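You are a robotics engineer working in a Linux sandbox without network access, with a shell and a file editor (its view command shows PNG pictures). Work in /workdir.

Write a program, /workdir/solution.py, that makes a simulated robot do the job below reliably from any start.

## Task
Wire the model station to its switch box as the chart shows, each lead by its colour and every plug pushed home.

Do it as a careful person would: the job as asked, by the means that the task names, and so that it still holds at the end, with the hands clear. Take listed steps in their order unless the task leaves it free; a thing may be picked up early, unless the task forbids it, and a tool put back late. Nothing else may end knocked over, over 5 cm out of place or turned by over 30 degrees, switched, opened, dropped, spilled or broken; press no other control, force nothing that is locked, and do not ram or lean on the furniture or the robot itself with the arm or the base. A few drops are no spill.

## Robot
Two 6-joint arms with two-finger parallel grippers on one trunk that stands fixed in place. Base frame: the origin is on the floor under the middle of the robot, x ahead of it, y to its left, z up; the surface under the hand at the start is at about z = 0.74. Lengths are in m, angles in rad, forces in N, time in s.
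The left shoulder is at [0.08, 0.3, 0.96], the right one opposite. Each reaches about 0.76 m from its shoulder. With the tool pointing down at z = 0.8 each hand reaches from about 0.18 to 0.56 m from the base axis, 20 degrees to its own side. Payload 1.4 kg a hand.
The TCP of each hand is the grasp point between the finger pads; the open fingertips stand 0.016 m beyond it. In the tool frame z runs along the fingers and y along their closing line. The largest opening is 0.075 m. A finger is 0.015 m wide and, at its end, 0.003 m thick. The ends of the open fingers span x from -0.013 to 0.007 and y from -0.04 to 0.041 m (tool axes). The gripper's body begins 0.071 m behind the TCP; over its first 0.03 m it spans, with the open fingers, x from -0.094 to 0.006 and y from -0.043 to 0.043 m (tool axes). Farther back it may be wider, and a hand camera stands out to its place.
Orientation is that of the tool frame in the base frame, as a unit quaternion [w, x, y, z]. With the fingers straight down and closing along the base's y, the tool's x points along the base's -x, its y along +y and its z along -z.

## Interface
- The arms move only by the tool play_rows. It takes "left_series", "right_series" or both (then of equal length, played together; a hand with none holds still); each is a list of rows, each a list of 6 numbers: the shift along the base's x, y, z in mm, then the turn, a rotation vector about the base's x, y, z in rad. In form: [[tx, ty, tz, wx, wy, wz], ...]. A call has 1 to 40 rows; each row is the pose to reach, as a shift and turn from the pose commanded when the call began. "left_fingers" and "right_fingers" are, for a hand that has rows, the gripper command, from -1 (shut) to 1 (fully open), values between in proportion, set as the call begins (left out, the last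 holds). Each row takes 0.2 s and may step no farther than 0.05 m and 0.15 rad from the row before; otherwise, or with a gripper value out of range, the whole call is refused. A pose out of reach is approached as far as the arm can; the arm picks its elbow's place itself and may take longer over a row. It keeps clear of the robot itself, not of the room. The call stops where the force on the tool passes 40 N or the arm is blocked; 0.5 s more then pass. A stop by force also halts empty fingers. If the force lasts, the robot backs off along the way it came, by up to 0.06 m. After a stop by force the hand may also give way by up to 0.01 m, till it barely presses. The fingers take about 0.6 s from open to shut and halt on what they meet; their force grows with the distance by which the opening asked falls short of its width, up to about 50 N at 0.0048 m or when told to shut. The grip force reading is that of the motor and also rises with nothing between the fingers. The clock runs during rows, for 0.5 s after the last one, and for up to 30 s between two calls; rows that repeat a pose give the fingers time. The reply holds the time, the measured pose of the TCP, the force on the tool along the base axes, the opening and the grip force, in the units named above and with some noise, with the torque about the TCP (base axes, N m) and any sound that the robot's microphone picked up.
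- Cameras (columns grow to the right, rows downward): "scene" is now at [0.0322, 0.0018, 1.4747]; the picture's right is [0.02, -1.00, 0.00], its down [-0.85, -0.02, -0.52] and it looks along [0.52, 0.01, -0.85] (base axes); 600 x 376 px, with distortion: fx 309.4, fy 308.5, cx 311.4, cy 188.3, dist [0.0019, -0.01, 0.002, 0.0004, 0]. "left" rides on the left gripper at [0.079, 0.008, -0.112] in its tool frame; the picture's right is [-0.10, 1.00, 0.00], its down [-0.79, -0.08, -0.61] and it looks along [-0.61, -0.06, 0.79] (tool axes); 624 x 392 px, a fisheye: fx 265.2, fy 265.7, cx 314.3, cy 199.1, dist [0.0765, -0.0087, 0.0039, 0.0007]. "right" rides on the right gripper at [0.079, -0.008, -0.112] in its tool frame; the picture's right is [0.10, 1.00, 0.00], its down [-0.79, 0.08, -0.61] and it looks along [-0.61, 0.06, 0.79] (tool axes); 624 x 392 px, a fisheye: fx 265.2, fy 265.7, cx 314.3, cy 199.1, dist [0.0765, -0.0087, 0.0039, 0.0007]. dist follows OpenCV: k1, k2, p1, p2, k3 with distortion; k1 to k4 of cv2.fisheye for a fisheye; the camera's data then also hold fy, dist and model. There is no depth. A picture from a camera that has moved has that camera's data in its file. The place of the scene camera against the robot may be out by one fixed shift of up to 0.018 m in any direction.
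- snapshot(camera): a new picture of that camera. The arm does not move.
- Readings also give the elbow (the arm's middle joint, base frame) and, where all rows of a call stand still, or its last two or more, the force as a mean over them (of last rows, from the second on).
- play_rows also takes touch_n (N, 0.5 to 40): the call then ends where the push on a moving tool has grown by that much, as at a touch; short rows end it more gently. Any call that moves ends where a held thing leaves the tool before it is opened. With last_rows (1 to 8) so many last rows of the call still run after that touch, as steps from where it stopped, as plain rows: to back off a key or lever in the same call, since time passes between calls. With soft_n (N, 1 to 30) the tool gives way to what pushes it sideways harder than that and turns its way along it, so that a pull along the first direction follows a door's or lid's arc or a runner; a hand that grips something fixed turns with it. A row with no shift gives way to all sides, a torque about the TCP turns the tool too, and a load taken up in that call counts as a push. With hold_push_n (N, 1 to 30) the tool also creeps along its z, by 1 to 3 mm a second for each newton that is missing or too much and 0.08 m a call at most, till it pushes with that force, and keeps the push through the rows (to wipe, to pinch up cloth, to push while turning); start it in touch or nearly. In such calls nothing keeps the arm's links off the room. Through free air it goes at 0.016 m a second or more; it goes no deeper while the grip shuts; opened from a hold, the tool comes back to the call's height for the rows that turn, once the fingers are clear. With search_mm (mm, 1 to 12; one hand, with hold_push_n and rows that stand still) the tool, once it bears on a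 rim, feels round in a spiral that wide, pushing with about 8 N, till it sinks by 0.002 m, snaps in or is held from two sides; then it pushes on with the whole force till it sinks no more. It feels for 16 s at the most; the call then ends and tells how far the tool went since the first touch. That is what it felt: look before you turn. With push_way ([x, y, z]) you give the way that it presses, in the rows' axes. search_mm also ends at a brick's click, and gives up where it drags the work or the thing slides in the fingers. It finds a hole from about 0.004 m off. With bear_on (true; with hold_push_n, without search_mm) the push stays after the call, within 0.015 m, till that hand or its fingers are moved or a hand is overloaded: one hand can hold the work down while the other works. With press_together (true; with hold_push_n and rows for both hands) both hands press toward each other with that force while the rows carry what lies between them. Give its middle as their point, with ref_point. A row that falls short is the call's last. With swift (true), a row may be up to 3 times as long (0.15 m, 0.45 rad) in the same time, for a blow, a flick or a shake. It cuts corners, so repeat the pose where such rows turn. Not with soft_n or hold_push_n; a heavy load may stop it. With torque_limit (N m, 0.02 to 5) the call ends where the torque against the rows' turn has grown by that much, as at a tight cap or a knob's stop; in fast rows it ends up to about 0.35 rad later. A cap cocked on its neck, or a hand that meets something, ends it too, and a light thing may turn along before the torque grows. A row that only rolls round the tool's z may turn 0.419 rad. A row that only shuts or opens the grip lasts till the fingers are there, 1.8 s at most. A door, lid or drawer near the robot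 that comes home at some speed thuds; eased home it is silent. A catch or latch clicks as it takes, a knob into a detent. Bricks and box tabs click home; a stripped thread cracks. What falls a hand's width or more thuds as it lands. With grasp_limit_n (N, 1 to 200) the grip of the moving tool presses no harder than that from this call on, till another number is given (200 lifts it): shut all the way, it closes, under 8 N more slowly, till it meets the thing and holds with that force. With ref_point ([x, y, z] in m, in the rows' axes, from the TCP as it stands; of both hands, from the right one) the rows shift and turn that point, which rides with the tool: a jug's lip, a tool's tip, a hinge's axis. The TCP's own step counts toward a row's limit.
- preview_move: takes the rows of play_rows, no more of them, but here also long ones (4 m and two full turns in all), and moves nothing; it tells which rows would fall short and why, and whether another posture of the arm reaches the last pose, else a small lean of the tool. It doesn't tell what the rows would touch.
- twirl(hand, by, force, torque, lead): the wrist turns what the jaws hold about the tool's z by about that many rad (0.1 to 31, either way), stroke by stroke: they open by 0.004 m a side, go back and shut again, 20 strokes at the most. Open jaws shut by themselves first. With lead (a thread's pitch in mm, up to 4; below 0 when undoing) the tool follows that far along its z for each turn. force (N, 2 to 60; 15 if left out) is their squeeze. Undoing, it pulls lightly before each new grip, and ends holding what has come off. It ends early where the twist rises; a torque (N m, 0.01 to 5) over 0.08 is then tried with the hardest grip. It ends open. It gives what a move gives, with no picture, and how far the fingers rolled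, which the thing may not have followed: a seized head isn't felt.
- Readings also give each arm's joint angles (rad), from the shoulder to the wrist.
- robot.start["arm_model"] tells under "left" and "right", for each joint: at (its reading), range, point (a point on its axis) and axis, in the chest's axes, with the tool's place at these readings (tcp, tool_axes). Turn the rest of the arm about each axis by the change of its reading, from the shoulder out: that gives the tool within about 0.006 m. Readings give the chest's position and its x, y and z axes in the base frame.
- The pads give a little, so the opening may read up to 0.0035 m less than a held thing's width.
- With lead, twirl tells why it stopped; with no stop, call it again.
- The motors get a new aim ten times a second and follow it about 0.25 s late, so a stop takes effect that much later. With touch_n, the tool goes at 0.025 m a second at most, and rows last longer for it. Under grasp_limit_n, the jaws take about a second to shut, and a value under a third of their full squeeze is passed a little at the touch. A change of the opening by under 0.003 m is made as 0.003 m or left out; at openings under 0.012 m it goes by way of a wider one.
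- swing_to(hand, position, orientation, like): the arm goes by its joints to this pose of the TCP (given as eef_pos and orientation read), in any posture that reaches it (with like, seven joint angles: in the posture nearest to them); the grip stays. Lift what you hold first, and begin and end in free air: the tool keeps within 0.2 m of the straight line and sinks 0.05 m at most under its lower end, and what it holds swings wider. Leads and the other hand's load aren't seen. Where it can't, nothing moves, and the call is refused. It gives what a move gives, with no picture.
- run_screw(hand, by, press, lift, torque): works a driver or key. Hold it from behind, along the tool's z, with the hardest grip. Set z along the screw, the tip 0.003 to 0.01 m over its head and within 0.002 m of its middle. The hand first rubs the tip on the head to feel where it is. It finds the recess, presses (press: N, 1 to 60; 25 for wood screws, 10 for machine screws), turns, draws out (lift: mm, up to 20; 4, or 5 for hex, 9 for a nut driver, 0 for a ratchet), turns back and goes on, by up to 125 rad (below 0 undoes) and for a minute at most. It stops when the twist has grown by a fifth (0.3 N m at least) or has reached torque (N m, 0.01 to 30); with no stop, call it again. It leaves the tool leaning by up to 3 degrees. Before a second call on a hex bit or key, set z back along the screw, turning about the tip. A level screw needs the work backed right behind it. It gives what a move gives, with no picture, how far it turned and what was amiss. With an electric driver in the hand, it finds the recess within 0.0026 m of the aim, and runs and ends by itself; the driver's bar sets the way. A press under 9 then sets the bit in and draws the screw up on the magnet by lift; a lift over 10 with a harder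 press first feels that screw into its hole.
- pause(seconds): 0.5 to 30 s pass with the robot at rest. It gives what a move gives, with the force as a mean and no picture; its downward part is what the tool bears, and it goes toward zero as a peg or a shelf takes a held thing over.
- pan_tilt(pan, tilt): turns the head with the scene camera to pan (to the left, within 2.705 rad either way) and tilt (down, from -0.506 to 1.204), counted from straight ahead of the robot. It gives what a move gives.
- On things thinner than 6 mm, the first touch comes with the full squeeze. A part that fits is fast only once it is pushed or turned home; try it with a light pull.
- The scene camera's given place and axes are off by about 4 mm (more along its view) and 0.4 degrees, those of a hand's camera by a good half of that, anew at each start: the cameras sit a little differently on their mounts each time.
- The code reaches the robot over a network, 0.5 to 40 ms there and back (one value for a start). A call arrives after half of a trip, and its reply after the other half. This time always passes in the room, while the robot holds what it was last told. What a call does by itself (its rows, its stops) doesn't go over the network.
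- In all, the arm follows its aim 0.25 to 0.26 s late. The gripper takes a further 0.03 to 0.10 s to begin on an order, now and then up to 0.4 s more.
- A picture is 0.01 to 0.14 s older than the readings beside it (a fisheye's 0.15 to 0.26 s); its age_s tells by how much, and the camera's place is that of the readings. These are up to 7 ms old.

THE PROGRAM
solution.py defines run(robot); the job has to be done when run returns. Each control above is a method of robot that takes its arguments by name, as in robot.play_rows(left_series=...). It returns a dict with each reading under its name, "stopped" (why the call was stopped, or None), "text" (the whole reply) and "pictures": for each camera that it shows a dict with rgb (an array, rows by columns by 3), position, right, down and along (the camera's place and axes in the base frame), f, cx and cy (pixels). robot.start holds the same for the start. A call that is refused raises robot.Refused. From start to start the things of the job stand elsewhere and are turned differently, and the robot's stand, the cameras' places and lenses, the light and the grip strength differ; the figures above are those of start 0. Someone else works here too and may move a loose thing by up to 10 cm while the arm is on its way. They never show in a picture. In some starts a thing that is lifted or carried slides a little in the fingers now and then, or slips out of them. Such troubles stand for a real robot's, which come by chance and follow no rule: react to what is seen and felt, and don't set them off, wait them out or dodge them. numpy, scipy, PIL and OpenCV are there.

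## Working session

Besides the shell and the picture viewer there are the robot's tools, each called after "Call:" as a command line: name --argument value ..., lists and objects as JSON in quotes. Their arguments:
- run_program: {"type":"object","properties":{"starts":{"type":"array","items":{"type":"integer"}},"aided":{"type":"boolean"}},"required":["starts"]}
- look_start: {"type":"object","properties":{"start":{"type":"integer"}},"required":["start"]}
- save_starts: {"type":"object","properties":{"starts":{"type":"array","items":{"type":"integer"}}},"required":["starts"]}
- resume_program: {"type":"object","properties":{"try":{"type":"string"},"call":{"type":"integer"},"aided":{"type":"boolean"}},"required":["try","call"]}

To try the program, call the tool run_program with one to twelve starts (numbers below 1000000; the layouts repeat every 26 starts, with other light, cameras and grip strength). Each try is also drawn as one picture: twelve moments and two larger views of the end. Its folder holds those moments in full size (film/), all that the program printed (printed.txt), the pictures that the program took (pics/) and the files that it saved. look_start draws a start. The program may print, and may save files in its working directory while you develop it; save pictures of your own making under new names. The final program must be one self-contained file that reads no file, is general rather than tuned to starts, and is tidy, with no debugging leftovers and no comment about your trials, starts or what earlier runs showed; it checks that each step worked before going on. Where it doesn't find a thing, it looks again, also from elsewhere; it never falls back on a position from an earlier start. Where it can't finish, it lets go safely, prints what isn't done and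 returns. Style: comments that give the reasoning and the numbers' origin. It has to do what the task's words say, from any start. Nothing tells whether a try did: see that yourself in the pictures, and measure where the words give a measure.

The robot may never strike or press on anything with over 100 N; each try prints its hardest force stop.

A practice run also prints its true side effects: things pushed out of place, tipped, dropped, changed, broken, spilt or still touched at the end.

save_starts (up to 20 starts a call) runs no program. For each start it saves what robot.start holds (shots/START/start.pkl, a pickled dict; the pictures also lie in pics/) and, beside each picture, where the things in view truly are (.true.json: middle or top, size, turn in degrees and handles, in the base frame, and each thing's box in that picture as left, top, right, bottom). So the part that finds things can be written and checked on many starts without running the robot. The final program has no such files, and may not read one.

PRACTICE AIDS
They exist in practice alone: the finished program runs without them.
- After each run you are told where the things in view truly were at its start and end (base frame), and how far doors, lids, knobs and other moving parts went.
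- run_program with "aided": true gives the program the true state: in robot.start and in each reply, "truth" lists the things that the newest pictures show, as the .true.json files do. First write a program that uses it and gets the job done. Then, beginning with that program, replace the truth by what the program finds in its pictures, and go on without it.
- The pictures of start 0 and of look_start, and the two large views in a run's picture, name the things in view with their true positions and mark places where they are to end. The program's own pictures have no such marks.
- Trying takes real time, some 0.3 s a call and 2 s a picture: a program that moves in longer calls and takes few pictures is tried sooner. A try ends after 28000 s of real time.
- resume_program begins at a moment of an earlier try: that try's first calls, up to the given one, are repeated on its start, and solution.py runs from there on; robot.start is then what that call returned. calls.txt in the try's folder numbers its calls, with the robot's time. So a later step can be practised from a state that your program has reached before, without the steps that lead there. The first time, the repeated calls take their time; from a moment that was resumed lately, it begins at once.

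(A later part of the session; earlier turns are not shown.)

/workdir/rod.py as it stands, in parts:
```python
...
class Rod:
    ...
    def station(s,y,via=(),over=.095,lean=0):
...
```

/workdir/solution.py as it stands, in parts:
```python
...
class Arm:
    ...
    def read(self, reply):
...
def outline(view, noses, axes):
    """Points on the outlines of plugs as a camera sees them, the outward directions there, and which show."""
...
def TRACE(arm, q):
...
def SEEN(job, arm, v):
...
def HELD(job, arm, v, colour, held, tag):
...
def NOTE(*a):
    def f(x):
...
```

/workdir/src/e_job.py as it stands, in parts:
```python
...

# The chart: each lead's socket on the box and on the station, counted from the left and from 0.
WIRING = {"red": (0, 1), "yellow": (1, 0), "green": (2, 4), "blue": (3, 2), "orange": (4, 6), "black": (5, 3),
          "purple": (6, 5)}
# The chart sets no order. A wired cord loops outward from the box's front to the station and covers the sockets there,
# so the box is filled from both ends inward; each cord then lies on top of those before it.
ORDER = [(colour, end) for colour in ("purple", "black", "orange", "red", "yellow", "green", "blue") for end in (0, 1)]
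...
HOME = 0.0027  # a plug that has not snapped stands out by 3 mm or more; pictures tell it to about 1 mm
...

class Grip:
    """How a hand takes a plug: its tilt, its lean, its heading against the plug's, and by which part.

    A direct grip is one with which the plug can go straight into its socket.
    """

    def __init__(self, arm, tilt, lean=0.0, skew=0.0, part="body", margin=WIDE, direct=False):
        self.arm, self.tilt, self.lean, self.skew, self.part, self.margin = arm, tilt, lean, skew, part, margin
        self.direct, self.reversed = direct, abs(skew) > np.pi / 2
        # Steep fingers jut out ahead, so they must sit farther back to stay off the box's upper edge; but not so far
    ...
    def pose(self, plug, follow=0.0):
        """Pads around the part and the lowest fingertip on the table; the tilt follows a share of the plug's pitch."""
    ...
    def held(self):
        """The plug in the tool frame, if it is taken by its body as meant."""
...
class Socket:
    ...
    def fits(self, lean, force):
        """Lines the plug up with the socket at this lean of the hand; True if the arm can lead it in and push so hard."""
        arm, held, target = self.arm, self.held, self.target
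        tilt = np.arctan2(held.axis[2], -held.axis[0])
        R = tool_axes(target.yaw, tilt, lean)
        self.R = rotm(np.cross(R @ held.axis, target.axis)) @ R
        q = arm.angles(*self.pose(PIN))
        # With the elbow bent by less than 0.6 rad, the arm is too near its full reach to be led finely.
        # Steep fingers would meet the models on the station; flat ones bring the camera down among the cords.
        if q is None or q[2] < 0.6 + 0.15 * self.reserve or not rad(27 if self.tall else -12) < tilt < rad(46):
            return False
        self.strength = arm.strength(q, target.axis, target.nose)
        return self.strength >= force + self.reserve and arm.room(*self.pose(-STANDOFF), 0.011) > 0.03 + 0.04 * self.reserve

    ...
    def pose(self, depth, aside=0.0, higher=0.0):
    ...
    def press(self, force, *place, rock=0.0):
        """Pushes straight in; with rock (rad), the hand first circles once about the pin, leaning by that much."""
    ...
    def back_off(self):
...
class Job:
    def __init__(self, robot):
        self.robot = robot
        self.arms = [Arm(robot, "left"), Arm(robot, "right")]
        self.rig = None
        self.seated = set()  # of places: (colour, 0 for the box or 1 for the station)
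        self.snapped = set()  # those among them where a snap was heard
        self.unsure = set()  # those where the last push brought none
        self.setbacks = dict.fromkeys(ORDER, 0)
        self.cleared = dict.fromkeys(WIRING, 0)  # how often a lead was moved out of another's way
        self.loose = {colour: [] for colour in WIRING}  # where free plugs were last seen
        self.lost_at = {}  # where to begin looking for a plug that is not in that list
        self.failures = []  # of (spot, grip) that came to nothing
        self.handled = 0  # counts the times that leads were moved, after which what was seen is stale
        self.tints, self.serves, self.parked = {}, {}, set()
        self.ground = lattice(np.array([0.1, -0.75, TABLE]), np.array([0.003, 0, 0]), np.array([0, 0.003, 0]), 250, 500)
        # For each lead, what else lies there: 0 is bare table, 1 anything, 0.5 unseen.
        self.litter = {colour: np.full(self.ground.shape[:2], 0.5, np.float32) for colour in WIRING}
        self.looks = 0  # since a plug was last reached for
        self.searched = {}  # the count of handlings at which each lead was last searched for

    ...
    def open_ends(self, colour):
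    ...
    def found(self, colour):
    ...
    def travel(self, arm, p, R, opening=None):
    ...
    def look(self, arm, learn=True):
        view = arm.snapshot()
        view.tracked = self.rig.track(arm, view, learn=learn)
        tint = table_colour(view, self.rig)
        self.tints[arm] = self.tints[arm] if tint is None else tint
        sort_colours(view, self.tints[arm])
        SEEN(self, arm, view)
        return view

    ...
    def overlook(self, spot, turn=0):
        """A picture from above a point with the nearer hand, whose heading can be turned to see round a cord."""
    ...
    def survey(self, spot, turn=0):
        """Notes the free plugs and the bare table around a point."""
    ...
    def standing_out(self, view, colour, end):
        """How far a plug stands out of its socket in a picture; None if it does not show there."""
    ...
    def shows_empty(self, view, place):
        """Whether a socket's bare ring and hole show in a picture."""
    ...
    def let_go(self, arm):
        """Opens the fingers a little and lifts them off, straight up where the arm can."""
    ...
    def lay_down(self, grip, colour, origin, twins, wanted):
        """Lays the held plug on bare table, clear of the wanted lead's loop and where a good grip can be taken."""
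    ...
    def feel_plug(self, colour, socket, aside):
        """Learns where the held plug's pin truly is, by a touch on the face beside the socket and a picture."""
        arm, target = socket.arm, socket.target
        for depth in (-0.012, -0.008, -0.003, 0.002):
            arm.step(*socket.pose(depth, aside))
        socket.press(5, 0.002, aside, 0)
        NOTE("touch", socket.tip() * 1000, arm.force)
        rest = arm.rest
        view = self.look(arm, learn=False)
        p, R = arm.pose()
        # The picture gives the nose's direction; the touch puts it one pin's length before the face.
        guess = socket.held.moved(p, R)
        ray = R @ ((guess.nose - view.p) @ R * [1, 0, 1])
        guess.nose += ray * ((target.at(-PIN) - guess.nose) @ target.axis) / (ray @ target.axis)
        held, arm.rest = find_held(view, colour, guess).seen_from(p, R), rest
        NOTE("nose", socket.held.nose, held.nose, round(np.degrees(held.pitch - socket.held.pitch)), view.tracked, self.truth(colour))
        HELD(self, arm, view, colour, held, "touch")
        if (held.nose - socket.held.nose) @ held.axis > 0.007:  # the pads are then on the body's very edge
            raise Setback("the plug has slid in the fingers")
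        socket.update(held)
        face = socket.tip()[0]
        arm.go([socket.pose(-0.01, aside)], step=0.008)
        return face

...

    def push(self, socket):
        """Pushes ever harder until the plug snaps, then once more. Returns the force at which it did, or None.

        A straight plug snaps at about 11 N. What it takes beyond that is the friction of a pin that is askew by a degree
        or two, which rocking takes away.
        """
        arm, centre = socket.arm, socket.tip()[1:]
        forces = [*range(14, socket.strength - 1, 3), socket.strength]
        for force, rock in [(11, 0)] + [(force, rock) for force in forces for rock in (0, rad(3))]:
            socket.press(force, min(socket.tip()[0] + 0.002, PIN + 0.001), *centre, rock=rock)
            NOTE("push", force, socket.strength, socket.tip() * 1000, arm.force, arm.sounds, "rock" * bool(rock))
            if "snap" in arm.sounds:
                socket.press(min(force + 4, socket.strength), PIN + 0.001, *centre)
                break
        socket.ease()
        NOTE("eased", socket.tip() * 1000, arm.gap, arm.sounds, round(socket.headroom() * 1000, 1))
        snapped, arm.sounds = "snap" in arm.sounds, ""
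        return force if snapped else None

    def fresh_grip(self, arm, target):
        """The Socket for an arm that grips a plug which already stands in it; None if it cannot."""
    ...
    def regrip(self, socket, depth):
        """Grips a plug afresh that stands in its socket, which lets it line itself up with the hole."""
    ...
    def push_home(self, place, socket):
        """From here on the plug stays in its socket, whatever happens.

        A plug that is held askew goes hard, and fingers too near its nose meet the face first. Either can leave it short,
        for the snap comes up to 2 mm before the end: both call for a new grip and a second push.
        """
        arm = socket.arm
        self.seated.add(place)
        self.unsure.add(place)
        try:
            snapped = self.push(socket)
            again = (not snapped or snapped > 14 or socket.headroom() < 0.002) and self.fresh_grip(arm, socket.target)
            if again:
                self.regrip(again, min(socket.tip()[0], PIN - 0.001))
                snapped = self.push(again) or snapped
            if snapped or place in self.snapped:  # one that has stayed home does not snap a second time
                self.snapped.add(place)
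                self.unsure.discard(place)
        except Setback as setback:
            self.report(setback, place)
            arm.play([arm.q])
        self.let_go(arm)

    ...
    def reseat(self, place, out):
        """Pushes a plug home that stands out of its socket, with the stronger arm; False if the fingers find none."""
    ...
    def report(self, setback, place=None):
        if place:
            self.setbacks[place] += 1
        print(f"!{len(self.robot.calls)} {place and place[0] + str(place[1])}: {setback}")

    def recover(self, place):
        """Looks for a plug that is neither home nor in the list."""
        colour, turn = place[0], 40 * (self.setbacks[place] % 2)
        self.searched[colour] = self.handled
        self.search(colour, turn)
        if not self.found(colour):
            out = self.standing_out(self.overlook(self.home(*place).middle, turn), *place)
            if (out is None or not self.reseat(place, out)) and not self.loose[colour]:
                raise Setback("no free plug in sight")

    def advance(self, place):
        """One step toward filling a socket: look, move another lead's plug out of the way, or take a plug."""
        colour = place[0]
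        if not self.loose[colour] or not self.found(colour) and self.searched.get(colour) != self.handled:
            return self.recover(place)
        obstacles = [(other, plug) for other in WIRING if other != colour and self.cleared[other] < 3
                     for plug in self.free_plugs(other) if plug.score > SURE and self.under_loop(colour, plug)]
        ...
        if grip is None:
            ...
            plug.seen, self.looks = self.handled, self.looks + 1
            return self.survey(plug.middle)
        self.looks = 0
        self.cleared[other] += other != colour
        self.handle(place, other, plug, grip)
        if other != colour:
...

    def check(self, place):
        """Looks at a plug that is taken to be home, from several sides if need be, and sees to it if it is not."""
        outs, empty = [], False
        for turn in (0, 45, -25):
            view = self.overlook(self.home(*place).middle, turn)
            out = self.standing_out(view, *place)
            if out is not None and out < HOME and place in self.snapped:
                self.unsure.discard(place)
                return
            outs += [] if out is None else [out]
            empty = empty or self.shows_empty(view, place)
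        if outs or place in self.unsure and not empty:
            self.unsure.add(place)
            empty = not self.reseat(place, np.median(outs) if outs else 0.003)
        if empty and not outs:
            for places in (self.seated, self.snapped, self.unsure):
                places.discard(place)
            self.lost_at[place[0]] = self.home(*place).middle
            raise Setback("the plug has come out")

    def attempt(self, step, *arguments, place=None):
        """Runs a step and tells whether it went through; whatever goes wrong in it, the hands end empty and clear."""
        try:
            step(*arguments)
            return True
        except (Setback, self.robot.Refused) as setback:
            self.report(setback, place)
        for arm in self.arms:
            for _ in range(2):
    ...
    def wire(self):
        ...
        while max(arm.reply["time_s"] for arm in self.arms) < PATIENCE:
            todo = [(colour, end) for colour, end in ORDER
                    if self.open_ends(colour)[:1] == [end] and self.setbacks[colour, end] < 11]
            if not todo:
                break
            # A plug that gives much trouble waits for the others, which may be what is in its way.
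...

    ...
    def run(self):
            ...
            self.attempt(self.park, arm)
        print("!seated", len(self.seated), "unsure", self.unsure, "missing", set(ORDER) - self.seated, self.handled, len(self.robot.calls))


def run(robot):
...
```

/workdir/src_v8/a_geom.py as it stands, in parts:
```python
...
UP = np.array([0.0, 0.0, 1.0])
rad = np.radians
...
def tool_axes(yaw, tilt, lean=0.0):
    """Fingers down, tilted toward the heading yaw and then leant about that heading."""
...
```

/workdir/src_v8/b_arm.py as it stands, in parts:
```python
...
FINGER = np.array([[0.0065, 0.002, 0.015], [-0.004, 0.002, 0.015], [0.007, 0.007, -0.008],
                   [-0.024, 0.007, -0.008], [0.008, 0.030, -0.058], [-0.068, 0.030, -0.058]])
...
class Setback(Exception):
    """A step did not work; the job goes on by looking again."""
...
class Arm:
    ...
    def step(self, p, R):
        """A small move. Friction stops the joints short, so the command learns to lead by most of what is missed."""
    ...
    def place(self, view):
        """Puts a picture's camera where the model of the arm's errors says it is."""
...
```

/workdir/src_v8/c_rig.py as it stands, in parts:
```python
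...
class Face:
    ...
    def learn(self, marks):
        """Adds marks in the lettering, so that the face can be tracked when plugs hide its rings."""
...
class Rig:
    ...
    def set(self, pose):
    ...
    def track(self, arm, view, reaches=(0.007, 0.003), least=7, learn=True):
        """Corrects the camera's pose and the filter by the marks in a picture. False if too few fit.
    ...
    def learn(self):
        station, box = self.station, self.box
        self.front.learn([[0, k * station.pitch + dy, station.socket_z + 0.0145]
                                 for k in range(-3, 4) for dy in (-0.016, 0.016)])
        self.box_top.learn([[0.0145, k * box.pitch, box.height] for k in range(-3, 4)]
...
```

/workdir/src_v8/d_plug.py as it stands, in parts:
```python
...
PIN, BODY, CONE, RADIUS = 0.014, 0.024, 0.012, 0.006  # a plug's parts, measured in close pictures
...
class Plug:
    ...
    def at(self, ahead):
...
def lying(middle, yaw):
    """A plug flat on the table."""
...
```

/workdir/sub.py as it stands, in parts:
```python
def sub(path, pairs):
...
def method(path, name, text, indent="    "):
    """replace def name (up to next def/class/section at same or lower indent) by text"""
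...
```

```bash
cd /workdir; cat src/d_plug.py; cat b.sh build.sh src/y_dev.py src/z_rec.py lint.py
```

```text
# ---------------------------------------------------------------- plugs

PIN, BODY, CONE, RADIUS = 0.014, 0.024, 0.012, 0.006  # a plug's parts, measured in close pictures
LYING = TABLE + RADIUS
# Points of a plug's outline: place along the axis, radius, degrees round the rim (0 is the front's middle).
RIMS = np.array([(s, RADIUS, a) for a in (90, -90) for s in np.linspace(-BODY, 0, 6)]
                + [(0, RADIUS, a) for a in (-65, -45, -28, -10, 10, 28, 45, 65)]
                + [(-BODY, RADIUS, a) for a in (115, -115, 135, -135, 152, -152)]
                + [(-BODY - f * CONE, 0.0044 - 0.0018 * f, a) for f in (0.35, 0.6, 0.85) for a in (90, -90)])
SIDES = np.repeat(np.eye(4, dtype=bool), [6, 6, 8, 12], 1)  # which of them are the two flanks, the nose and the tail
NEUTRAL = 0.3  # the contrast counted for a hidden point, which speaks neither for a pose nor against it
# Colours are logarithms of the shares of the table's colour, which cancels the camera's cast. Light that comes off
# the beige table, as in shadows, shifts the second of these two coordinates only.
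CHROMA = np.array([[0.56, -0.795, 0.235], [0.297, 0.094, -0.391]])
# Each lead's hue in that plane and half the way to its nearest neighbour's (degrees).
HUES = {"purple": (-12, 22), "red": (26, 20), "orange": (68, 22), "yellow": (112, 22), "green": (176, 32),
        "blue": (254, 38)}


def table_colour(view, rig):
    """The bare table's colour: the commonest one on the top around the box."""
    points = rig.box.world(lattice(np.array([-0.14, -0.45, 0]), np.array([0, 0.006, 0]), np.array([0.006, 0, 0]), 150, 55))
    seen = view.sample(view.rgb, points)[view.sees(points)]
    seen = seen[(seen[:, 0] > 0.6 * np.percentile(seen[:, 0], 80)) & (seen[:, 2] < 0.9 * seen[:, 0])] if len(seen) else seen
    return np.median(seen, 0) if len(seen) > 100 else None


def sort_colours(view, table):
    """Gives a picture a map for each lead: how much each pixel looks like it, from 0 to 1."""
    view.shares = ((cv2.GaussianBlur(view.rgb, (0, 0), 0.6) + 3) / (table + 3)).astype(np.float32)
    logs = np.log(view.shares)
    pink, warm = np.moveaxis(logs @ CHROMA.T.astype(np.float32), -1, 0)
    dark = np.maximum(-logs.max(-1), 0)
    # Without colour is all from white and black, at -0.08, to the bare table, which grows warmer the darker it is.
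    shade = 0.11 * dark
    warmer = warm - np.clip(warm, -0.08, shade)
    # Leads have a strength of 0.4 or more, and a third of that where a pixel is half table.
    vivid = np.clip((np.hypot(pink, warmer) - 0.04) / 0.18, 0, 1)
    hue = np.arctan2((warm + warmer) / 2, pink)
    view.maps = {colour: vivid * np.clip((width - np.degrees(np.abs(wrap(hue - np.float32(rad(own)))))) / 10 + 0.5, 0, 1)
                 for colour, (own, width) in HUES.items()}
    # A black plug is 0.2 colder than a shadow that is as dark. Closing fills in its highlight.
    black = (np.clip((cv2.GaussianBlur(shade - warm, (0, 0), 0.6) - 0.05) / 0.1, 0, 1) * np.clip(dark / 0.25 - 1, 0, 1)
             * np.clip(2 - 4 * cv2.GaussianBlur(vivid, (0, 0), 1), 0, 1))
    view.maps["black"] = cv2.morphologyEx(black, cv2.MORPH_CLOSE, np.ones((5, 5)))
    view.clutter = np.clip(np.maximum(vivid, view.maps["black"]) / 0.25 - 1.6, 0, 1)


class Plug:
    """nose is the middle of the body's front, axis points along the pin."""

    def __init__(self, nose, axis, score=0.0):
        self.nose, self.axis, self.score = np.array(nose, float), unit(axis), score
        self.crowding, self.seen, self.plans = {}, -1, {}

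    @property
    def yaw(self):
        return np.arctan2(self.axis[1], self.axis[0])

    @property
    def pitch(self):
        return np.arcsin(self.axis[2])

    def at(self, ahead):
        return self.nose + np.multiply.outer(ahead, self.axis)

    @property
    def middle(self):
        return self.at(-BODY / 2)

    def reversed(self):
        return Plug(self.at(-BODY), -self.axis)

    def moved(self, p, R):
        return Plug(R @ self.nose + p, R @ self.axis, self.score)

    def seen_from(self, p, R):
        return Plug(R.T @ (self.nose - p), R.T @ self.axis, self.score)


def lying(middle, yaw):
    """A plug flat on the table."""
    return Plug(np.r_[middle[:2], LYING] + heading(yaw) * BODY / 2, heading(yaw))


def outline(view, noses, axes):
    """Points on the outlines of plugs as a camera sees them, the outward directions there, and which show."""
    rays = unit(noses - axes * BODY / 2 - view.p)
    cos = (rays * axes).sum(-1)[:, None]
    side = unit(np.cross(axes, rays))
    ahead = unit(axes - cos * rays)
    cos, sin = np.abs(cos), np.sqrt(1 - cos ** 2)
    along, radius, angle = RIMS[:, 0], RIMS[:, 1], rad(RIMS[:, 2])
    across, forward = radius * np.sin(angle), radius * np.cos(angle) * cos
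    points = (noses[:, None] + along[:, None] * axes[:, None] + across[:, None] * side[:, None]
              + forward[..., None] * ahead[:, None])
    square = np.abs(np.cos(angle)) < 0.01
    out = unit((np.where(square, 1, cos + 0.15) * np.sin(angle))[..., None] * side[:, None]
               + np.cos(angle)[:, None] * ahead[:, None])
    # The cone hides the middle of the rear rim, unless the rim hides the cone.
    behind = (-BODY - along) * sin - forward
    shows = np.where(along < -BODY, behind > RADIUS * cos * 0.9,
                     (along > -BODY) | square | (np.abs(across) > 0.0042) | (RADIUS * cos > 0.6 * CONE * sin))
    return points, out, shows


def rest_height(pitch):
    """Of the middle of a plug that its springy cord tips over its rim, or farther onto its pin or tail."""
    cos, sin = np.cos(pitch), np.abs(np.sin(pitch))
    return np.maximum(RADIUS * cos + BODY / 2 * sin, 0.002 * cos + (BODY / 2 + PIN) * sin)


def contrasts(view, colour, noses, axes, blur, swell=0.0):
    """For points on each pose's outline: how much more of the colour lies just inside than just outside, whether the
    plug itself lets the point show, and how much of another lead lies there, whose edge it might be."""
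    points, out, shows = outline(view, noses, axes)
    step = np.minimum(blur * np.linalg.norm(noses - view.p, axis=1) / view.f[0], 0.7 * RADIUS)[:, None, None]
    pixels = view.project([points + (swell - step) * out, points + (swell + step) * out])
    share = view.pick(view.maps[colour], pixels)
    return (np.where(view.pick(view.free, pixels).all(0), share[0] - share[1], NEUTRAL), shows,
            np.maximum(view.pick(view.clutter, pixels) - 2 * share, 0).max(0))


def filling(view, colour, noses, axes):
    """How much of each pose's body has the colour."""
    side = unit(np.cross(axes, noses - view.p))
    along, across = (x.reshape(-1, 1) for x in np.meshgrid(np.linspace(-0.02, -0.004, 4), [-0.0035, 0, 0.0035]))
    return view.sample(view.maps[colour], noses[:, None] + along * axes[:, None] + across * side[:, None]).mean(1)


def outline_scores(view, colour, noses, axes, blur, swell, shows):
    contrast, showing, covered = contrasts(view, colour, noses, axes, blur, swell)
    counts = (showing if shows is None else shows) * (1 - covered)
    return 0.75 * ((contrast - NEUTRAL) * counts).mean(1) + 0.25 * filling(view, colour, noses, axes)


def plug_score(view, colour, nose, axis):
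    """From 0 to 1. A cord fits some sides of the outline, but does not fill it; a large thing has no outline."""
    (contrast,), (shows,), _ = contrasts(view, colour, nose[None], axis[None], 2)
    sides = [contrast[side & shows].mean() for side in SIDES if (side & shows).any()]
    return float(np.mean(sides) * (0.3 + 0.7 * filling(view, colour, nose[None], axis[None])[0]))


def fit_plug(views, colour, guess, search, trust=None):
    """Fits a plug's pose to pictures by sampling poses and closing in on the best ones.

    search and trust are spreads about the guess: along, sideways, up (m), yaw, pitch (rad). The first is where to
    look; the second what is known beforehand, which settles what one picture cannot show, such as the distance.
    """
    random = np.random.default_rng(0)
    # Colour bleeds over an edge by up to a pixel. A sixth unknown takes that up, lest the plug seem nearer or longer.
    search = np.r_[search, 0.0002]
    trust = search * 4 if trust is None else np.r_[trust, 0.0008]
    frame = rotm(-guess.yaw * UP)

    def poses(x):
        pitch = guess.pitch + x[:, 4]
        axes = heading(guess.yaw + x[:, 3], pitch)
        rise = rest_height(pitch) - rest_height(guess.pitch)
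        return guess.middle + x[:, :3] @ frame + rise[:, None] * UP + axes * BODY / 2, axes

    mean, spread, shows = np.zeros(6), np.diag(search ** 2), {}
    for blur, count in ((4, 1500), (3, 600), (2.5, 400), (2, 300)) + ((1.4, 300),) * 5:
        x = np.vstack([mean, mean + random.standard_normal((count, 6)) @ np.linalg.cholesky(spread + 1e-14 * np.eye(6)).T])
        if blur < 2 and not shows:
            shows = {view: outline(view, *poses(x[:1]))[2].repeat(count + 1, 0) for view in views}
        scores = sum(outline_scores(view, colour, *poses(x), blur, x[:, 5:, None], shows.get(view)) for view in views)
        best = x[np.argsort(0.01 * ((x / trust) ** 2).sum(1) - scores)[:24]]
        mean, spread = best.mean(0), 2 * np.cov(best.T) + 0.02 * np.diag(np.diag(spread))
    nose, axis = poses(mean[None])
    return Plug(nose[0], axis[0], np.mean([plug_score(view, colour, nose[0], axis[0]) for view in views]))


def tail_evidence(view, colour, plug):
    """Colour behind a plug, where its cone must be, less colour where its bare pin must be."""
    share, beyond = view.maps[colour], np.linspace(0.004, 0.016, 7)
    return float(view.sample(share, plug.at(-BODY - beyond)).mean() - view.sample(share, plug.at(beyond)).mean())


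def fit_either_way(view, colour, guess, search, trust=None, bias=0.0):
    """Fits a plug as guessed and turned end for end, which wins only if it is better by bias."""
    both = [fit_plug([view], colour, way, search, trust) for way in (guess, guess.reversed())]
    merits = [plug.score + 0.3 * tail_evidence(view, colour, plug) for plug in both]
    return both[int(merits[1] > merits[0] + bias)]


def spot_plugs(view, colour, points, useful):
    """The plugs of a colour that lie on the useful part of a level lattice of points."""
    cell, half = points[0, 1, 0] - points[0, 0, 0], 14
    share = view.sample(view.maps[colour], points)
    share[~view.sees(points)] = 0.4 if colour == "black" else 0
    x, y = np.meshgrid(*[np.arange(-half, half + 1) * cell] * 2)
    yaws = rad(np.arange(0, 180, 15))
    fits = []
    for yaw in yaws:
        along, across = np.abs(x * np.cos(yaw) + y * np.sin(yaw)), np.abs(y * np.cos(yaw) - x * np.sin(yaw))
        body = (along < BODY / 2) & (across < RADIUS - 0.001)
        flanks = (along < BODY / 2 + 0.004) & (across > RADIUS + 0.002) & (across < RADIUS + 0.007)
        ends = (along > BODY / 2 + 0.006) & (along < BODY / 2 + 0.012) & (across < RADIUS + 0.002)
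        kernel = body / body.sum() - 0.7 * flanks / flanks.sum() - 0.3 * ends / ends.sum()
        fits.append(cv2.filter2D(share, -1, kernel.astype(np.float32)))
    best = np.max(fits, 0) * useful
    peaks = np.argwhere((best > 0.33) & (best == cv2.dilate(best.astype(np.float64), np.ones((7, 7)))))
    plugs = []
    for j, i in sorted(peaks, key=lambda peak: -best[tuple(peak)])[:5]:
        guess = lying(points[j, i], yaws[np.argmax([fit[j, i] for fit in fits])])
        plug = fit_either_way(view, colour, guess, (0.003, 0.002, 1e-4, 0.15, 1e-3))
        if colour == "black":  # much else is black, but is larger or has no cord
            ring = plug.middle + 0.026 * heading(rad(np.arange(0, 360, 10)))
            plug.score -= (2 * max(view.sample(view.maps[colour] * view.free, ring).mean() - 0.06, 0)
                           + 0.5 * max(1 - view.sample((1 - view.clutter) * view.free, ring).mean() - 0.3, 0)
                           + max(0.3 - tail_evidence(view, colour, plug), 0))
        plugs.append(plug)
    return [plug for plug in plugs if plug.score > 0.4]


def find_held(view, colour, plug):
    """Moves a held plug across its axis, and pitches it, until both its rims fit the picture of that hand's camera."""
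    logs = np.log(view.shares + 0.1)
    # The fingers' shade and the face's sheen wash the colour out. What is left of its hue counts, and that every
    # lead is dark in at least one channel.
    own = -logs.max(-1) if colour == "black" else 1.5 * logs @ (heading(rad(HUES[colour][0]))[:2] @ CHROMA)
    own = (own - np.log(view.shares.min(-1) + 0.3)).astype(np.float32)
    back = unit(view.p - plug.nose)
    top = unit(back - plug.axis * (back @ plug.axis))
    side = np.cross(top, plug.axis)

    def edges(image, middles, arc):
        """Inside less outside along rims, arc degrees to each side of the top."""
        angles = rad(np.linspace(-arc, arc, 31))[:, None]
        out = np.cos(angles) * top + np.sin(angles) * side
        return np.subtract(*(view.sample(image, middles + (RADIUS + off) * out) for off in (-0.0008, 0.0008)))

    # The fingers keep it centred to about a millimetre, and hide its front rim from about 50 degrees on.
    asides, rises = np.linspace(-0.00125, 0.00125, 11), np.linspace(-0.008, 0.008, 65)
    noses = (plug.nose + asides[:, None, None] * side + rises[:, None] * top).reshape(-1, 1, 3)
    steps = edges(own, noses, 50)
    beyond = view.sample(view.maps[colour], noses + np.linspace(0.008, 0.01, 5)[:, None] * top)
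    front = (np.tanh(steps / 0.2) + 0.3 * steps).mean(1) - beyond.mean(1)
    rear = np.tanh(np.linalg.norm(edges(logs, noses - (BODY + 0.0005) * plug.axis, 150), axis=-1) / 0.4).mean(1)
    plain = -back @ plug.axis > np.cos(rad(28))  # only from nearly behind does the rear rim tell the pitch
    pitches, shifts = np.arctan((rises[:, None] - rises) / BODY), (rises[:, None] + rises) / 2
    score = front.reshape(11, 65, 1) + plain * rear.reshape(11, 1, 65) - 2 * pitches ** 2 - (shifts / 0.01) ** 2
    i, j, k = np.unravel_index(score.argmax(), score.shape)
    pitch = pitches[j, k] if plain and abs(pitches[j, k]) > rad(2) else 0.0  # it errs by about a degree
    return Plug(plug.nose + asides[i] * side + rises[j] * top, heading(plug.yaw, plug.pitch + pitch))
#!/bin/bash
./build.sh src/e_job.py "$@" src/y_dev.py src/z_rec.py
#!/bin/bash
# usage: build.sh [extra files]
cat src/a_geom.py src/b_arm.py src/c_rig.py src/d_plug.py "$@" > solution.py
python -m py_compile solution.py


LOG = []
def TRACE(arm, q):
    LOG.append(("move", arm.side, q.copy(), arm.q.copy(), len(arm.robot.calls) - 1))
    r = arm.reply
    if r["stopped"] or "out of reach" in r["text"]:
        print("STOP", len(arm.robot.calls), [l for l in r["text"].split("\n") if "stopped" in l or "reach" in l])
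def SEEN(job, arm, v):
    v.call = len(job.robot.calls) - 1
    LOG.append(("view", "", arm.side, v.call, v.p, v.R, arm.pose(), arm.gap, job.tints[arm], job.robot.last.get("truth"), job.rig.state, v.tracked, getattr(v, "fit", None)))
def HELD(job, arm, v, colour, held, tag):
    LOG.append(("held", tag, colour, v.call, held.nose.copy(), held.axis.copy()))
def NOTE(*a):
    def f(x):
        if isinstance(x, (float, np.floating)): return "%.4g" % x
        if isinstance(x, (list, tuple)): return "(" + " ".join(f(y) for y in x) + ")"
        if isinstance(x, np.ndarray): return "[" + " ".join(("%.4f" if np.abs(x).max() < 1.001 else "%.1f") % y for y in x) + "]"
        return str(x)
    print(len(_REC[0].calls), *[f(x) for x in a], flush=True)
def _truth(job, colour):
    return [(np.array(t["centre"]), t["tilt"]) for t in job.robot.last.get("truth") or [] if colour + " plug" in t["name"]] or ""
Job.truth = _truth
_REC = []


import pickle as _pk, traceback as _tb
np.set_printoptions(precision=4, suppress=True, linewidth=200)
CAP = 2400
class _Cap(BaseException): pass
class _Rec:
    def __init__(s, robot):
        s.robot, s.calls, s.start, s.Refused, s.n, s.last = robot, [], robot.start, robot.Refused, 0, robot.start
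    def __getattr__(s, name):
        def call(**k):
            r = getattr(s.robot, name)(**k)
            d = dict(r)
            if d.get("pictures"):
                for c, p in d["pictures"].items():
                    cv2.imwrite(f"im{len(s.calls):05d}.webp", np.asarray(p["rgb"], np.uint8)[..., ::-1], [cv2.IMWRITE_WEBP_QUALITY, 101])
                d["pictures"] = {c: {**p, "rgb": None} for c, p in d["pictures"].items()}
            s.calls.append((name, k, d))
            if name == 'snapshot': s.last = r
            if (r.get("time_s") or 0) > CAP: raise _Cap()
            return r
        return call
_run = run
def run(robot):
    rec = _Rec(robot); _REC.append(rec)
    import sys, io
    out, sys.stdout = sys.stdout, open("dev.txt", "w")
    try:
        _run(rec)
    except _Cap:
        print("!CAP")
    except Exception:
        print(_tb.format_exc()); raise
    finally:
        sys.stdout.close(); sys.stdout = out
        print("".join(l for l in open("dev.txt") if l.startswith("!"))[-120:])
        _pk.dump((dict(robot.start), rec.calls, globals().get("LOG")), open("log.pkl", "wb"))
import ast,builtins,sys,symtable
src=open('solution.py').read()
top=symtable.symtable(src,'s','exec')
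known={s.get_name() for s in top.get_symbols() if s.is_assigned() or s.is_imported() or s.is_namespace()}|set(dir(builtins))
def walk(t):
    for s in t.get_symbols():
        if s.is_global() and s.is_referenced() and s.get_name() not in known: print('undefined',s.get_name(),'in',t.get_name())
        if t.get_type()=='function' and s.is_local() and s.is_assigned() and not s.is_referenced() and s.get_name()!='_' and not any(s.get_name() in [x.get_name() for x in c.get_symbols()] for c in t.get_children()): print('unused',s.get_name(),'in',t.get_name())
    for c in t.get_children(): walk(c)
walk(top)
tree=ast.parse(src)
defs={n.name for n in ast.walk(tree) if isinstance(n,ast.FunctionDef)}|{n.attr for n in ast.walk(tree) if isinstance(n,ast.Attribute) and isinstance(n.ctx,ast.Store)}|{t.id for c in ast.walk(tree) if isinstance(c,ast.ClassDef) for n in c.body if isinstance(n,ast.Assign) for t in n.targets if isinstance(t,ast.Name)}
for n in ast.walk(tree):
    if isinstance(n,ast.Attribute) and isinstance(n.value,ast.Name) and n.value.id in('self','arm','grip','socket','plug','view') and n.attr not in defs: print('attr?',n.value.id,n.attr,n.lineno)
used={n.attr for n in ast.walk(tree) if isinstance(n,ast.Attribute)}|{n.id for n in ast.walk(tree) if isinstance(n,ast.Name) and isinstance(n.ctx,ast.Load)}
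print('never used:',[n.name for n in ast.walk(tree) if isinstance(n,ast.FunctionDef) and n.name not in used and not n.name.startswith('__')])
```

```bash
cd /workdir; ls runs/023_start151/pics | wc -l; cat sub.py; cat > e9.py <<'E'
from sub import *
J='src/e_job.py'
sub(J,[
("""        if (held.nose - socket.held.nose) @ held.axis > 0.007:  # the pads are then on the body's very edge
            raise Setback("the plug has slid in the fingers")
""","""        # Held only by the very edge of its body, a plug tips over when it is pushed.
        ahead = np.cross(FINGER[3] - FINGER[1], held.at(-BODY) - FINGER[1])[1] > 0  # of the fingers' sloping fronts
        if ahead or (held.nose - socket.held.nose) @ held.axis > 0.007:
            raise Setback("the plug has slid in the fingers")
"""),
("""        tilt = np.arctan2(held.axis[2], -held.axis[0])
        R = tool_axes(target.yaw, tilt, lean)
""","""        self.tilt = np.arctan2(held.axis[2], -held.axis[0])
        R = tool_axes(target.yaw, self.tilt, lean)
"""),
("""not rad(27 if self.tall else -12) < tilt < rad(46):""","""not rad(27 if self.tall else -12) < self.tilt < rad(46):"""),
("""            if (out is None or not self.reseat(place, out)) and not self.loose[colour]:
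                raise Setback("no free plug in sight")
""","""            socket = None if out is None else self.take_at(place, out)
            if socket:
                self.push_home(place, socket)
            elif not self.loose[colour]:
                raise Setback("no free plug in sight")
"""),
("""        colour = place[0]
        if not self.loose[colour] or not self.found(colour) and""","""        colour = place[0]
        if place in self.unsure:
            return self.check(place)
        if not self.loose[colour] or not self.found(colour) and"""),
("""            self.survey(plug.middle)
        elif place in self.unsure:
            self.check(place)
""","""            self.survey(plug.middle)
"""),
("""            todo = [(colour, end) for colour, end in ORDER
                    if self.open_ends(colour)[:1] == [end] and self.setbacks[colour, end] < 11]
""","""            todo = [(colour, end) for colour, end in ORDER
                    if self.open_ends(colour)[:1] == [end] and self.setbacks[colour, end] < 11
                    or (colour, end) in self.unsure and self.checks[colour, end] < 2]
"""),
("""        self.setbacks = dict.fromkeys(ORDER, 0)
        self.cleared""","""        self.checks = dict.fromkeys(ORDER, 0)  # how often a plug was looked after since it went in
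        self.setbacks = dict.fromkeys(ORDER, 0)
        self.cleared"""),
])
method(J,'reseat','''
    def take_at(self, place, out):
        """Grips a plug that stands out of its socket, with the stronger arm. Returns its Socket; None if none is there."""
        sockets = [self.fresh_grip(arm, self.home(*place)) for arm in self.arms]
        socket = max(filter(None, sockets), key=lambda socket: socket.strength, default=None)
        if socket is None:
            raise Setback("the socket is out of reach")
        arm = socket.arm
        p, R = socket.pose(PIN - out)
        self.travel(arm, p + 0.03 * UP, R, opening=0.022)
        self.look(arm)
        for height in (0.022, 0.016, 0.01, 0.004):
            arm.step(p + height * UP, R)
        arm.sounds = ""
        try:
            self.regrip(socket, PIN - out)
        except Setback:
            empty = arm.shut and arm.gap < 0.006  # a cord at the most
            self.let_go(arm)
            if empty:
                return None
            raise
        return socket
''')
method(J,'check','''
    def check(self, place):
        """Looks at a plug that is taken to be home, from several sides if need be, and sees to it if it is not."""
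        self.checks[place] += 1
        colour, home, outs, empty, socket = place[0], self.home(*place), [], False, None
        for turn in (0, 45, -25):
            view = self.overlook(home.middle, turn)
            out = self.standing_out(view, *place)
            if out is not None and out < HOME and place in self.snapped:
                self.unsure.discard(place)
                return
            outs += [] if out is None else [out]
            empty = empty or self.shows_empty(view, place)
        if outs or place in self.unsure and not empty:
            self.unsure.add(place)
            socket, empty = self.take_at(place, np.median(outs) if outs else 0.003), True
            if socket and (outs or place in self.snapped):
                return self.push_home(place, socket)
        if empty and not outs:
            for places in (self.seated, self.snapped, self.unsure):
                places.discard(place)
            self.checks[place], self.lost_at[colour] = 0, home.middle
            if socket:  # neither heard nor seen to go in, it only leans on the face
                self.handled += 1
                socket.back_off()
                self.lay_down(Grip(socket.arm, socket.tilt, direct=True), colour, lying(home.middle, home.yaw), [], colour)
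            raise Setback("the plug is not in its socket")
''')
E
python e9.py && ./b.sh && python lint.py | grep -v unused; python - <<'E'
import numpy as np
F1,F3=np.array([-0.004,0.002,0.015]),np.array([-0.024,0.007,-0.008])
for n,a in [((-0.0284,0,0.014),(-0.994,0,-0.103)),((-0.0285,0,0.0129),(-1,0,0)),((-0.008,0,0.021),(-0.816,0,0.577))]:
    r=np.array(n)-0.024*np.array(a); print(np.cross(F3-F1,r-F1)[1])
E
```

```text
712
def sub(path, pairs):
    s=open(path).read()
    for a,b in pairs:
        assert s.count(a)==1,(path,a,s.count(a))
        s=s.replace(a,b)
    open(path,'w').write(s)
def method(path, name, text, indent="    "):
    """replace def name (up to next def/class/section at same or lower indent) by text"""
    import re
    s=open(path).read()
    m=list(re.finditer(rf"^{indent}def {name}\(.*?(?=^(?:{indent})?(?:def |class |@|# -----)|\Z)", s, re.S|re.M))
    assert len(m)==1,(name,len(m))
    old=m[0].group(0); tail=old[len(old.rstrip("\n")):]
    open(path,'w').write(s[:m[0].start()]+(text.strip("\n")+tail if text else "")+s[m[0].end():])
never used: []
4.195200000000009e-05
-3.0499999999999982e-05
-0.0005153919999999999
```

```bash
cd /workdir; cat > e9b.py <<'E'
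from sub import *
J='src/e_job.py'
sub(J,[
("""    def push(self, socket):""","""    def push(self, place, socket):"""),
("""            if "snap" in arm.sounds:
                socket.press(min(""","""            if "snap" in arm.sounds:
                self.snapped.add(place)
                socket.press(min("""),
("""            snapped = self.push(socket)
            again = (not snapped or snapped > 14 or""","""            force = self.push(place, socket)
            again = (not force or force > 14 or"""),
("""                snapped = self.push(again) or snapped
            if snapped or place in self.snapped:  # one that has stayed home does not snap a second time
                self.snapped.add(place)
""","""                self.push(place, again)
            if place in self.snapped:  # one that has stayed home does not snap a second time
"""),
("""        view.tracked = self.rig.track(arm, view, learn=learn)
""","""        view.tracked = self.rig.track(arm, view, learn=learn)  # DEV: self.rig.track(arm, view, learn=learn)
"""),
("""        if place:
            self.setbacks[place] += 1
        print(f"!{len(self.robot.calls)} {place and place[0] + str(place[1])}: {setback}")
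""","""        if place:
            self.setbacks[place] += 1
        print(f"!{len(self.robot.calls)} {place and place[0] + str(place[1])}: {setback}")  # DEV
        print(f"{describe(place)}: {setback}" if place else setback)
"""),
("""        print("!seated", len(self.seated), "unsure", self.unsure, "missing", set(ORDER) - self.seated, self.handled, len(self.robot.calls))
""","""        print("!seated", len(self.seated), "unsure", self.unsure, "missing", set(ORDER) - self.seated, self.handled, len(self.robot.calls))  # DEV
        missing = [describe(place) for place in ORDER if place not in self.seated - self.unsure]
        print("Not done: " + "; ".join(missing) if missing else "All plugs are home.")
"""),
("""# The chart: each lead's socket on the box and on the station, counted from the left and from 0.
WIRING = {"red": (0, 1), "yellow": (1, 0), "green": (2, 4), "blue": (3, 2), "orange": (4, 6), "black": (5, 3),
          "purple": (6, 5)}
""","""# The chart behind the station: each lead's number on the switch box and its label on the station.
CHART = {"red": (1, "CROSSING"), "yellow": (2, "SIGNAL"), "green": (3, "CLOCK"), "blue": (4, "LAMPS"),
         "orange": (5, "CABIN"), "black": (6, "STATION"), "purple": (7, "POINTS")}
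LABELS = ["SIGNAL", "CROSSING", "LAMPS", "STATION", "CLOCK", "POINTS", "CABIN"]  # as printed, from the left
# The same as sockets, counted from the left and from 0.
WIRING = {colour: (number - 1, LABELS.index(label)) for colour, (number, label) in CHART.items()}
"""),
("""class Grip:
""",'''def describe(place):
    colour, end = place
    return f"{colour} plug in {('switch box', 'station')[end]} socket {CHART[colour][end]}"


class Grip:
'''),
])
sub('src/c_rig.py',[("""        self.front.learn([[0, k * station.pitch + dy, station.socket_z + 0.0145]
                                 for k""","""        self.front.learn([[0, k * station.pitch + dy, station.socket_z + 0.0145]
                          for k""")])
s=open('src/a_geom.py').read()
open('src/a_geom.py','w').write('''"""Wires the model station to its switch box: seven leads, each by its colour, every plug pushed home.

1. The head's camera finds the station. Each hand's camera then looks at the sockets from several sides, which tells
   how far the arm's readings are off; every later picture that shows them refines that.
2. The hands' cameras go over the table and find the loose plugs by colour and outline.
3. Lead by lead, a plug is picked up, touched to the face beside its socket to learn where the pin is, led into the
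   hole and pushed until it snaps. Plugs that are in the way or lie badly are first laid elsewhere.
4. Every plug is looked at once more, and seen to if it stands out.

A step that fails raises a Setback; the hands are then emptied, and the job goes on by looking again.
Lengths are in m, angles in rad and forces in N, unless a comment says otherwise.
"""
'''+s)
E
python e9b.py; cat > final.py <<'E'
import re,subprocess
s=''.join(open(f'src/{n}.py').read() for n in 'a_geom b_arm c_rig d_plug e_job'.split())
out=[]
for l in s.split('\n'):
    if re.match(r'\s*(NOTE|TRACE|SEEN|HELD)\(',l) or l.endswith('# DEV'): continue
    m=re.match(r'(\s*).*# DEV: (.*)',l)
    out.append(m[1]+m[2] if m else l)
s='\n'.join(out)
s=re.sub(r'\n+(# -{20,})',r'\n\n\n\1',s).rstrip('\n')+'\n'
open('solution.py','w').write(s)
subprocess.run('python -m py_compile solution.py; python lint.py; wc -l solution.py; awk "length>124" solution.py; grep -nE "DEV|truth|\\.calls|print\\(" solution.py',shell=True)
E
python final.py; python -m pyflakes solution.py 2>&1 | head; python -m pycodestyle --max-line-length=125 solution.py 2>&1 | head
```

```text
unused last in play
unused p0 in play
unused p in fingers
unused R in fingers
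unused points in fingers
unused local in distance
unused reach in track
unused station in learn
unused box in learn
unused hue in sort_colours
unused contrast in plug_score
unused shows in plug_score
unused pin in press
unused extra in choose_grip
unused end in hoist
unused turn in hoist
unused R in let_go
unused ways in let_go
unused view in inspect
never used: []
1986 solution.py
            spots = [near] + sorted((spot for spot in spots if anchor is None or np.linalg.norm(spot - anchor) < CORD + 0.12),
        if grip.part == "pin" or any(arm.room(*pose) < 0.05 or self.clearance(arm, *pose, arm.gap) < 0.006 for pose in lift):
                if abs(twin.nose[1]) + 0.1 < abs(p[1]) < 0.58 and arm.room(p, R) > 0.07 and self.clearance(arm, p, R) > 0.02:
                    options.append((self.bed_cost((colour, 1), plug, 0.036) + 2 * np.linalg.norm(middle - twin.middle), plug))
        poses = [(way, R @ rotm([0, nod, 0])) for nod in (0, 0.15, -0.15) for way in ways]  # a nod frees a wrist at its stop
                if all(arm.room(p - h * UP, R) > 0 and self.clearance(arm, p - h * UP, R) > 0.006 for h in (drop, drop / 2)):
1861:        print(f"{describe(place)}: {setback}" if place else setback)
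1982:        print("Not done: " + "; ".join(missing) if missing else "All plugs are home.")
python3.13: No module named pyflakes
python3.13: No module named pycodestyle
```

```bash
cd /workdir; awk 'length>120{print NR": "$0}' solution.py
```

```text
137: SKIN = np.vstack([np.linspace(np.linspace(*FINGER[k:k + 2], 7), np.linspace(*FINGER[k + 2:k + 4], 7), rows).reshape(-1, 3)
606:         return np.min([np.linalg.norm(np.maximum(np.maximum([x0, -half, -1] - local, local - [x1, half, top]), 0), axis=-1)
746:     points = rig.box.world(lattice(np.array([-0.14, -0.45, 0]), np.array([0, 0.006, 0]), np.array([0.006, 0, 0]), 150, 55))
748:     seen = seen[(seen[:, 0] > 0.6 * np.percentile(seen[:, 0], 80)) & (seen[:, 2] < 0.9 * seen[:, 0])] if len(seen) else seen
764:     view.maps = {colour: vivid * np.clip((width - np.degrees(np.abs(wrap(hue - np.float32(rad(own)))))) / 10 + 0.5, 0, 1)
888:         x = np.vstack([mean, mean + random.standard_normal((count, 6)) @ np.linalg.cholesky(spread + 1e-14 * np.eye(6)).T])
984: OUTWARD = {colour: 1 if box < 4 else -1 for colour, (box, _) in WIRING.items()}  # the side, as a sign of y, for each loop
1060:         """Lines the plug up with the socket at this lean of the hand; True if the arm can lead it in and push so hard."""
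1071:         return self.strength >= force + self.reserve and arm.room(*self.pose(-STANDOFF), 0.011) > 0.03 + 0.04 * self.reserve
1186:         """Up, across and down: as low as clears the rig, and as far ahead as the hand needs to turn clear of the robot."""
1194:                 poses = [(np.maximum(at, [ahead, -1, height]), arm.pose(arm.q + (goal - arm.q) * k / (len(stops) - 1))[1])
1202:                 across = [q for q in commands if min(np.linalg.norm((arm.pose(q)[0] - end)[:2]) for end in (p0, p)) > 0.015]
1319:                 if not plugged and not on_rig and (anchor is None or np.linalg.norm(plug.middle - anchor) < CORD + 0.06):
1363:             spots = [near] + sorted((spot for spot in spots if anchor is None or np.linalg.norm(spot - anchor) < CORD + 0.12),
1401:                         extra = RELAY * (not direct) + sum(1 + (part == failed.part) * (1 + 2 * (direct == failed.direct))
1475:         """Of (cost, plug) options, the cheapest once the grip that it allows is counted in; None if none is feasible."""
1495:             cost += 1.5 * self.awkward(colour, plug) + (RELAY + 1) * (colour in FLIPPING and self.wrong_end(colour, plug))
1507:         plug = fit_either_way(first, colour, planned, (0.006, 0.005, 1e-4, 0.1, 1e-3), (0.03, 0.03, 1e-4, 0.5, 1e-3), 0.1)
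1556:         if grip.part == "pin" or any(arm.room(*pose) < 0.05 or self.clearance(arm, *pose, arm.gap) < 0.006 for pose in lift):
1567:                 if abs(twin.nose[1]) + 0.1 < abs(p[1]) < 0.58 and arm.room(p, R) > 0.07 and self.clearance(arm, p, R) > 0.02:
1592:                 if 0.1 < span < CORD - 0.045 and self.rig.distance(plug.at(np.array([PIN, -BODY - CONE]))).min() > 0.035:
1593:                     options.append((self.bed_cost((colour, 1), plug, 0.036) + 2 * np.linalg.norm(middle - twin.middle), plug))
1630:         poses = [(way, R @ rotm([0, nod, 0])) for nod in (0, 0.15, -0.15) for way in ways]  # a nod frees a wrist at its stop
1677:                 if all(arm.room(p - h * UP, R) > 0 and self.clearance(arm, p - h * UP, R) > 0.006 for h in (drop, drop / 2)):
1738:         A straight plug snaps at about 11 N. What it takes beyond that is the friction of a pin that is askew by a degree
1770:         A plug that is held askew goes hard, and fingers too near its nose meet the face first. Either can leave it short,
1805:         """Grips a plug that stands out of its socket, with the stronger arm. Returns its Socket; None if none is there."""
1926:                 self.lay_down(Grip(socket.arm, socket.tilt, direct=True), colour, lying(home.middle, home.yaw), [], colour)
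1966:                 fine = [other for other, out in outs.items() if out is not None and out < HOME and other not in self.unsure]
```

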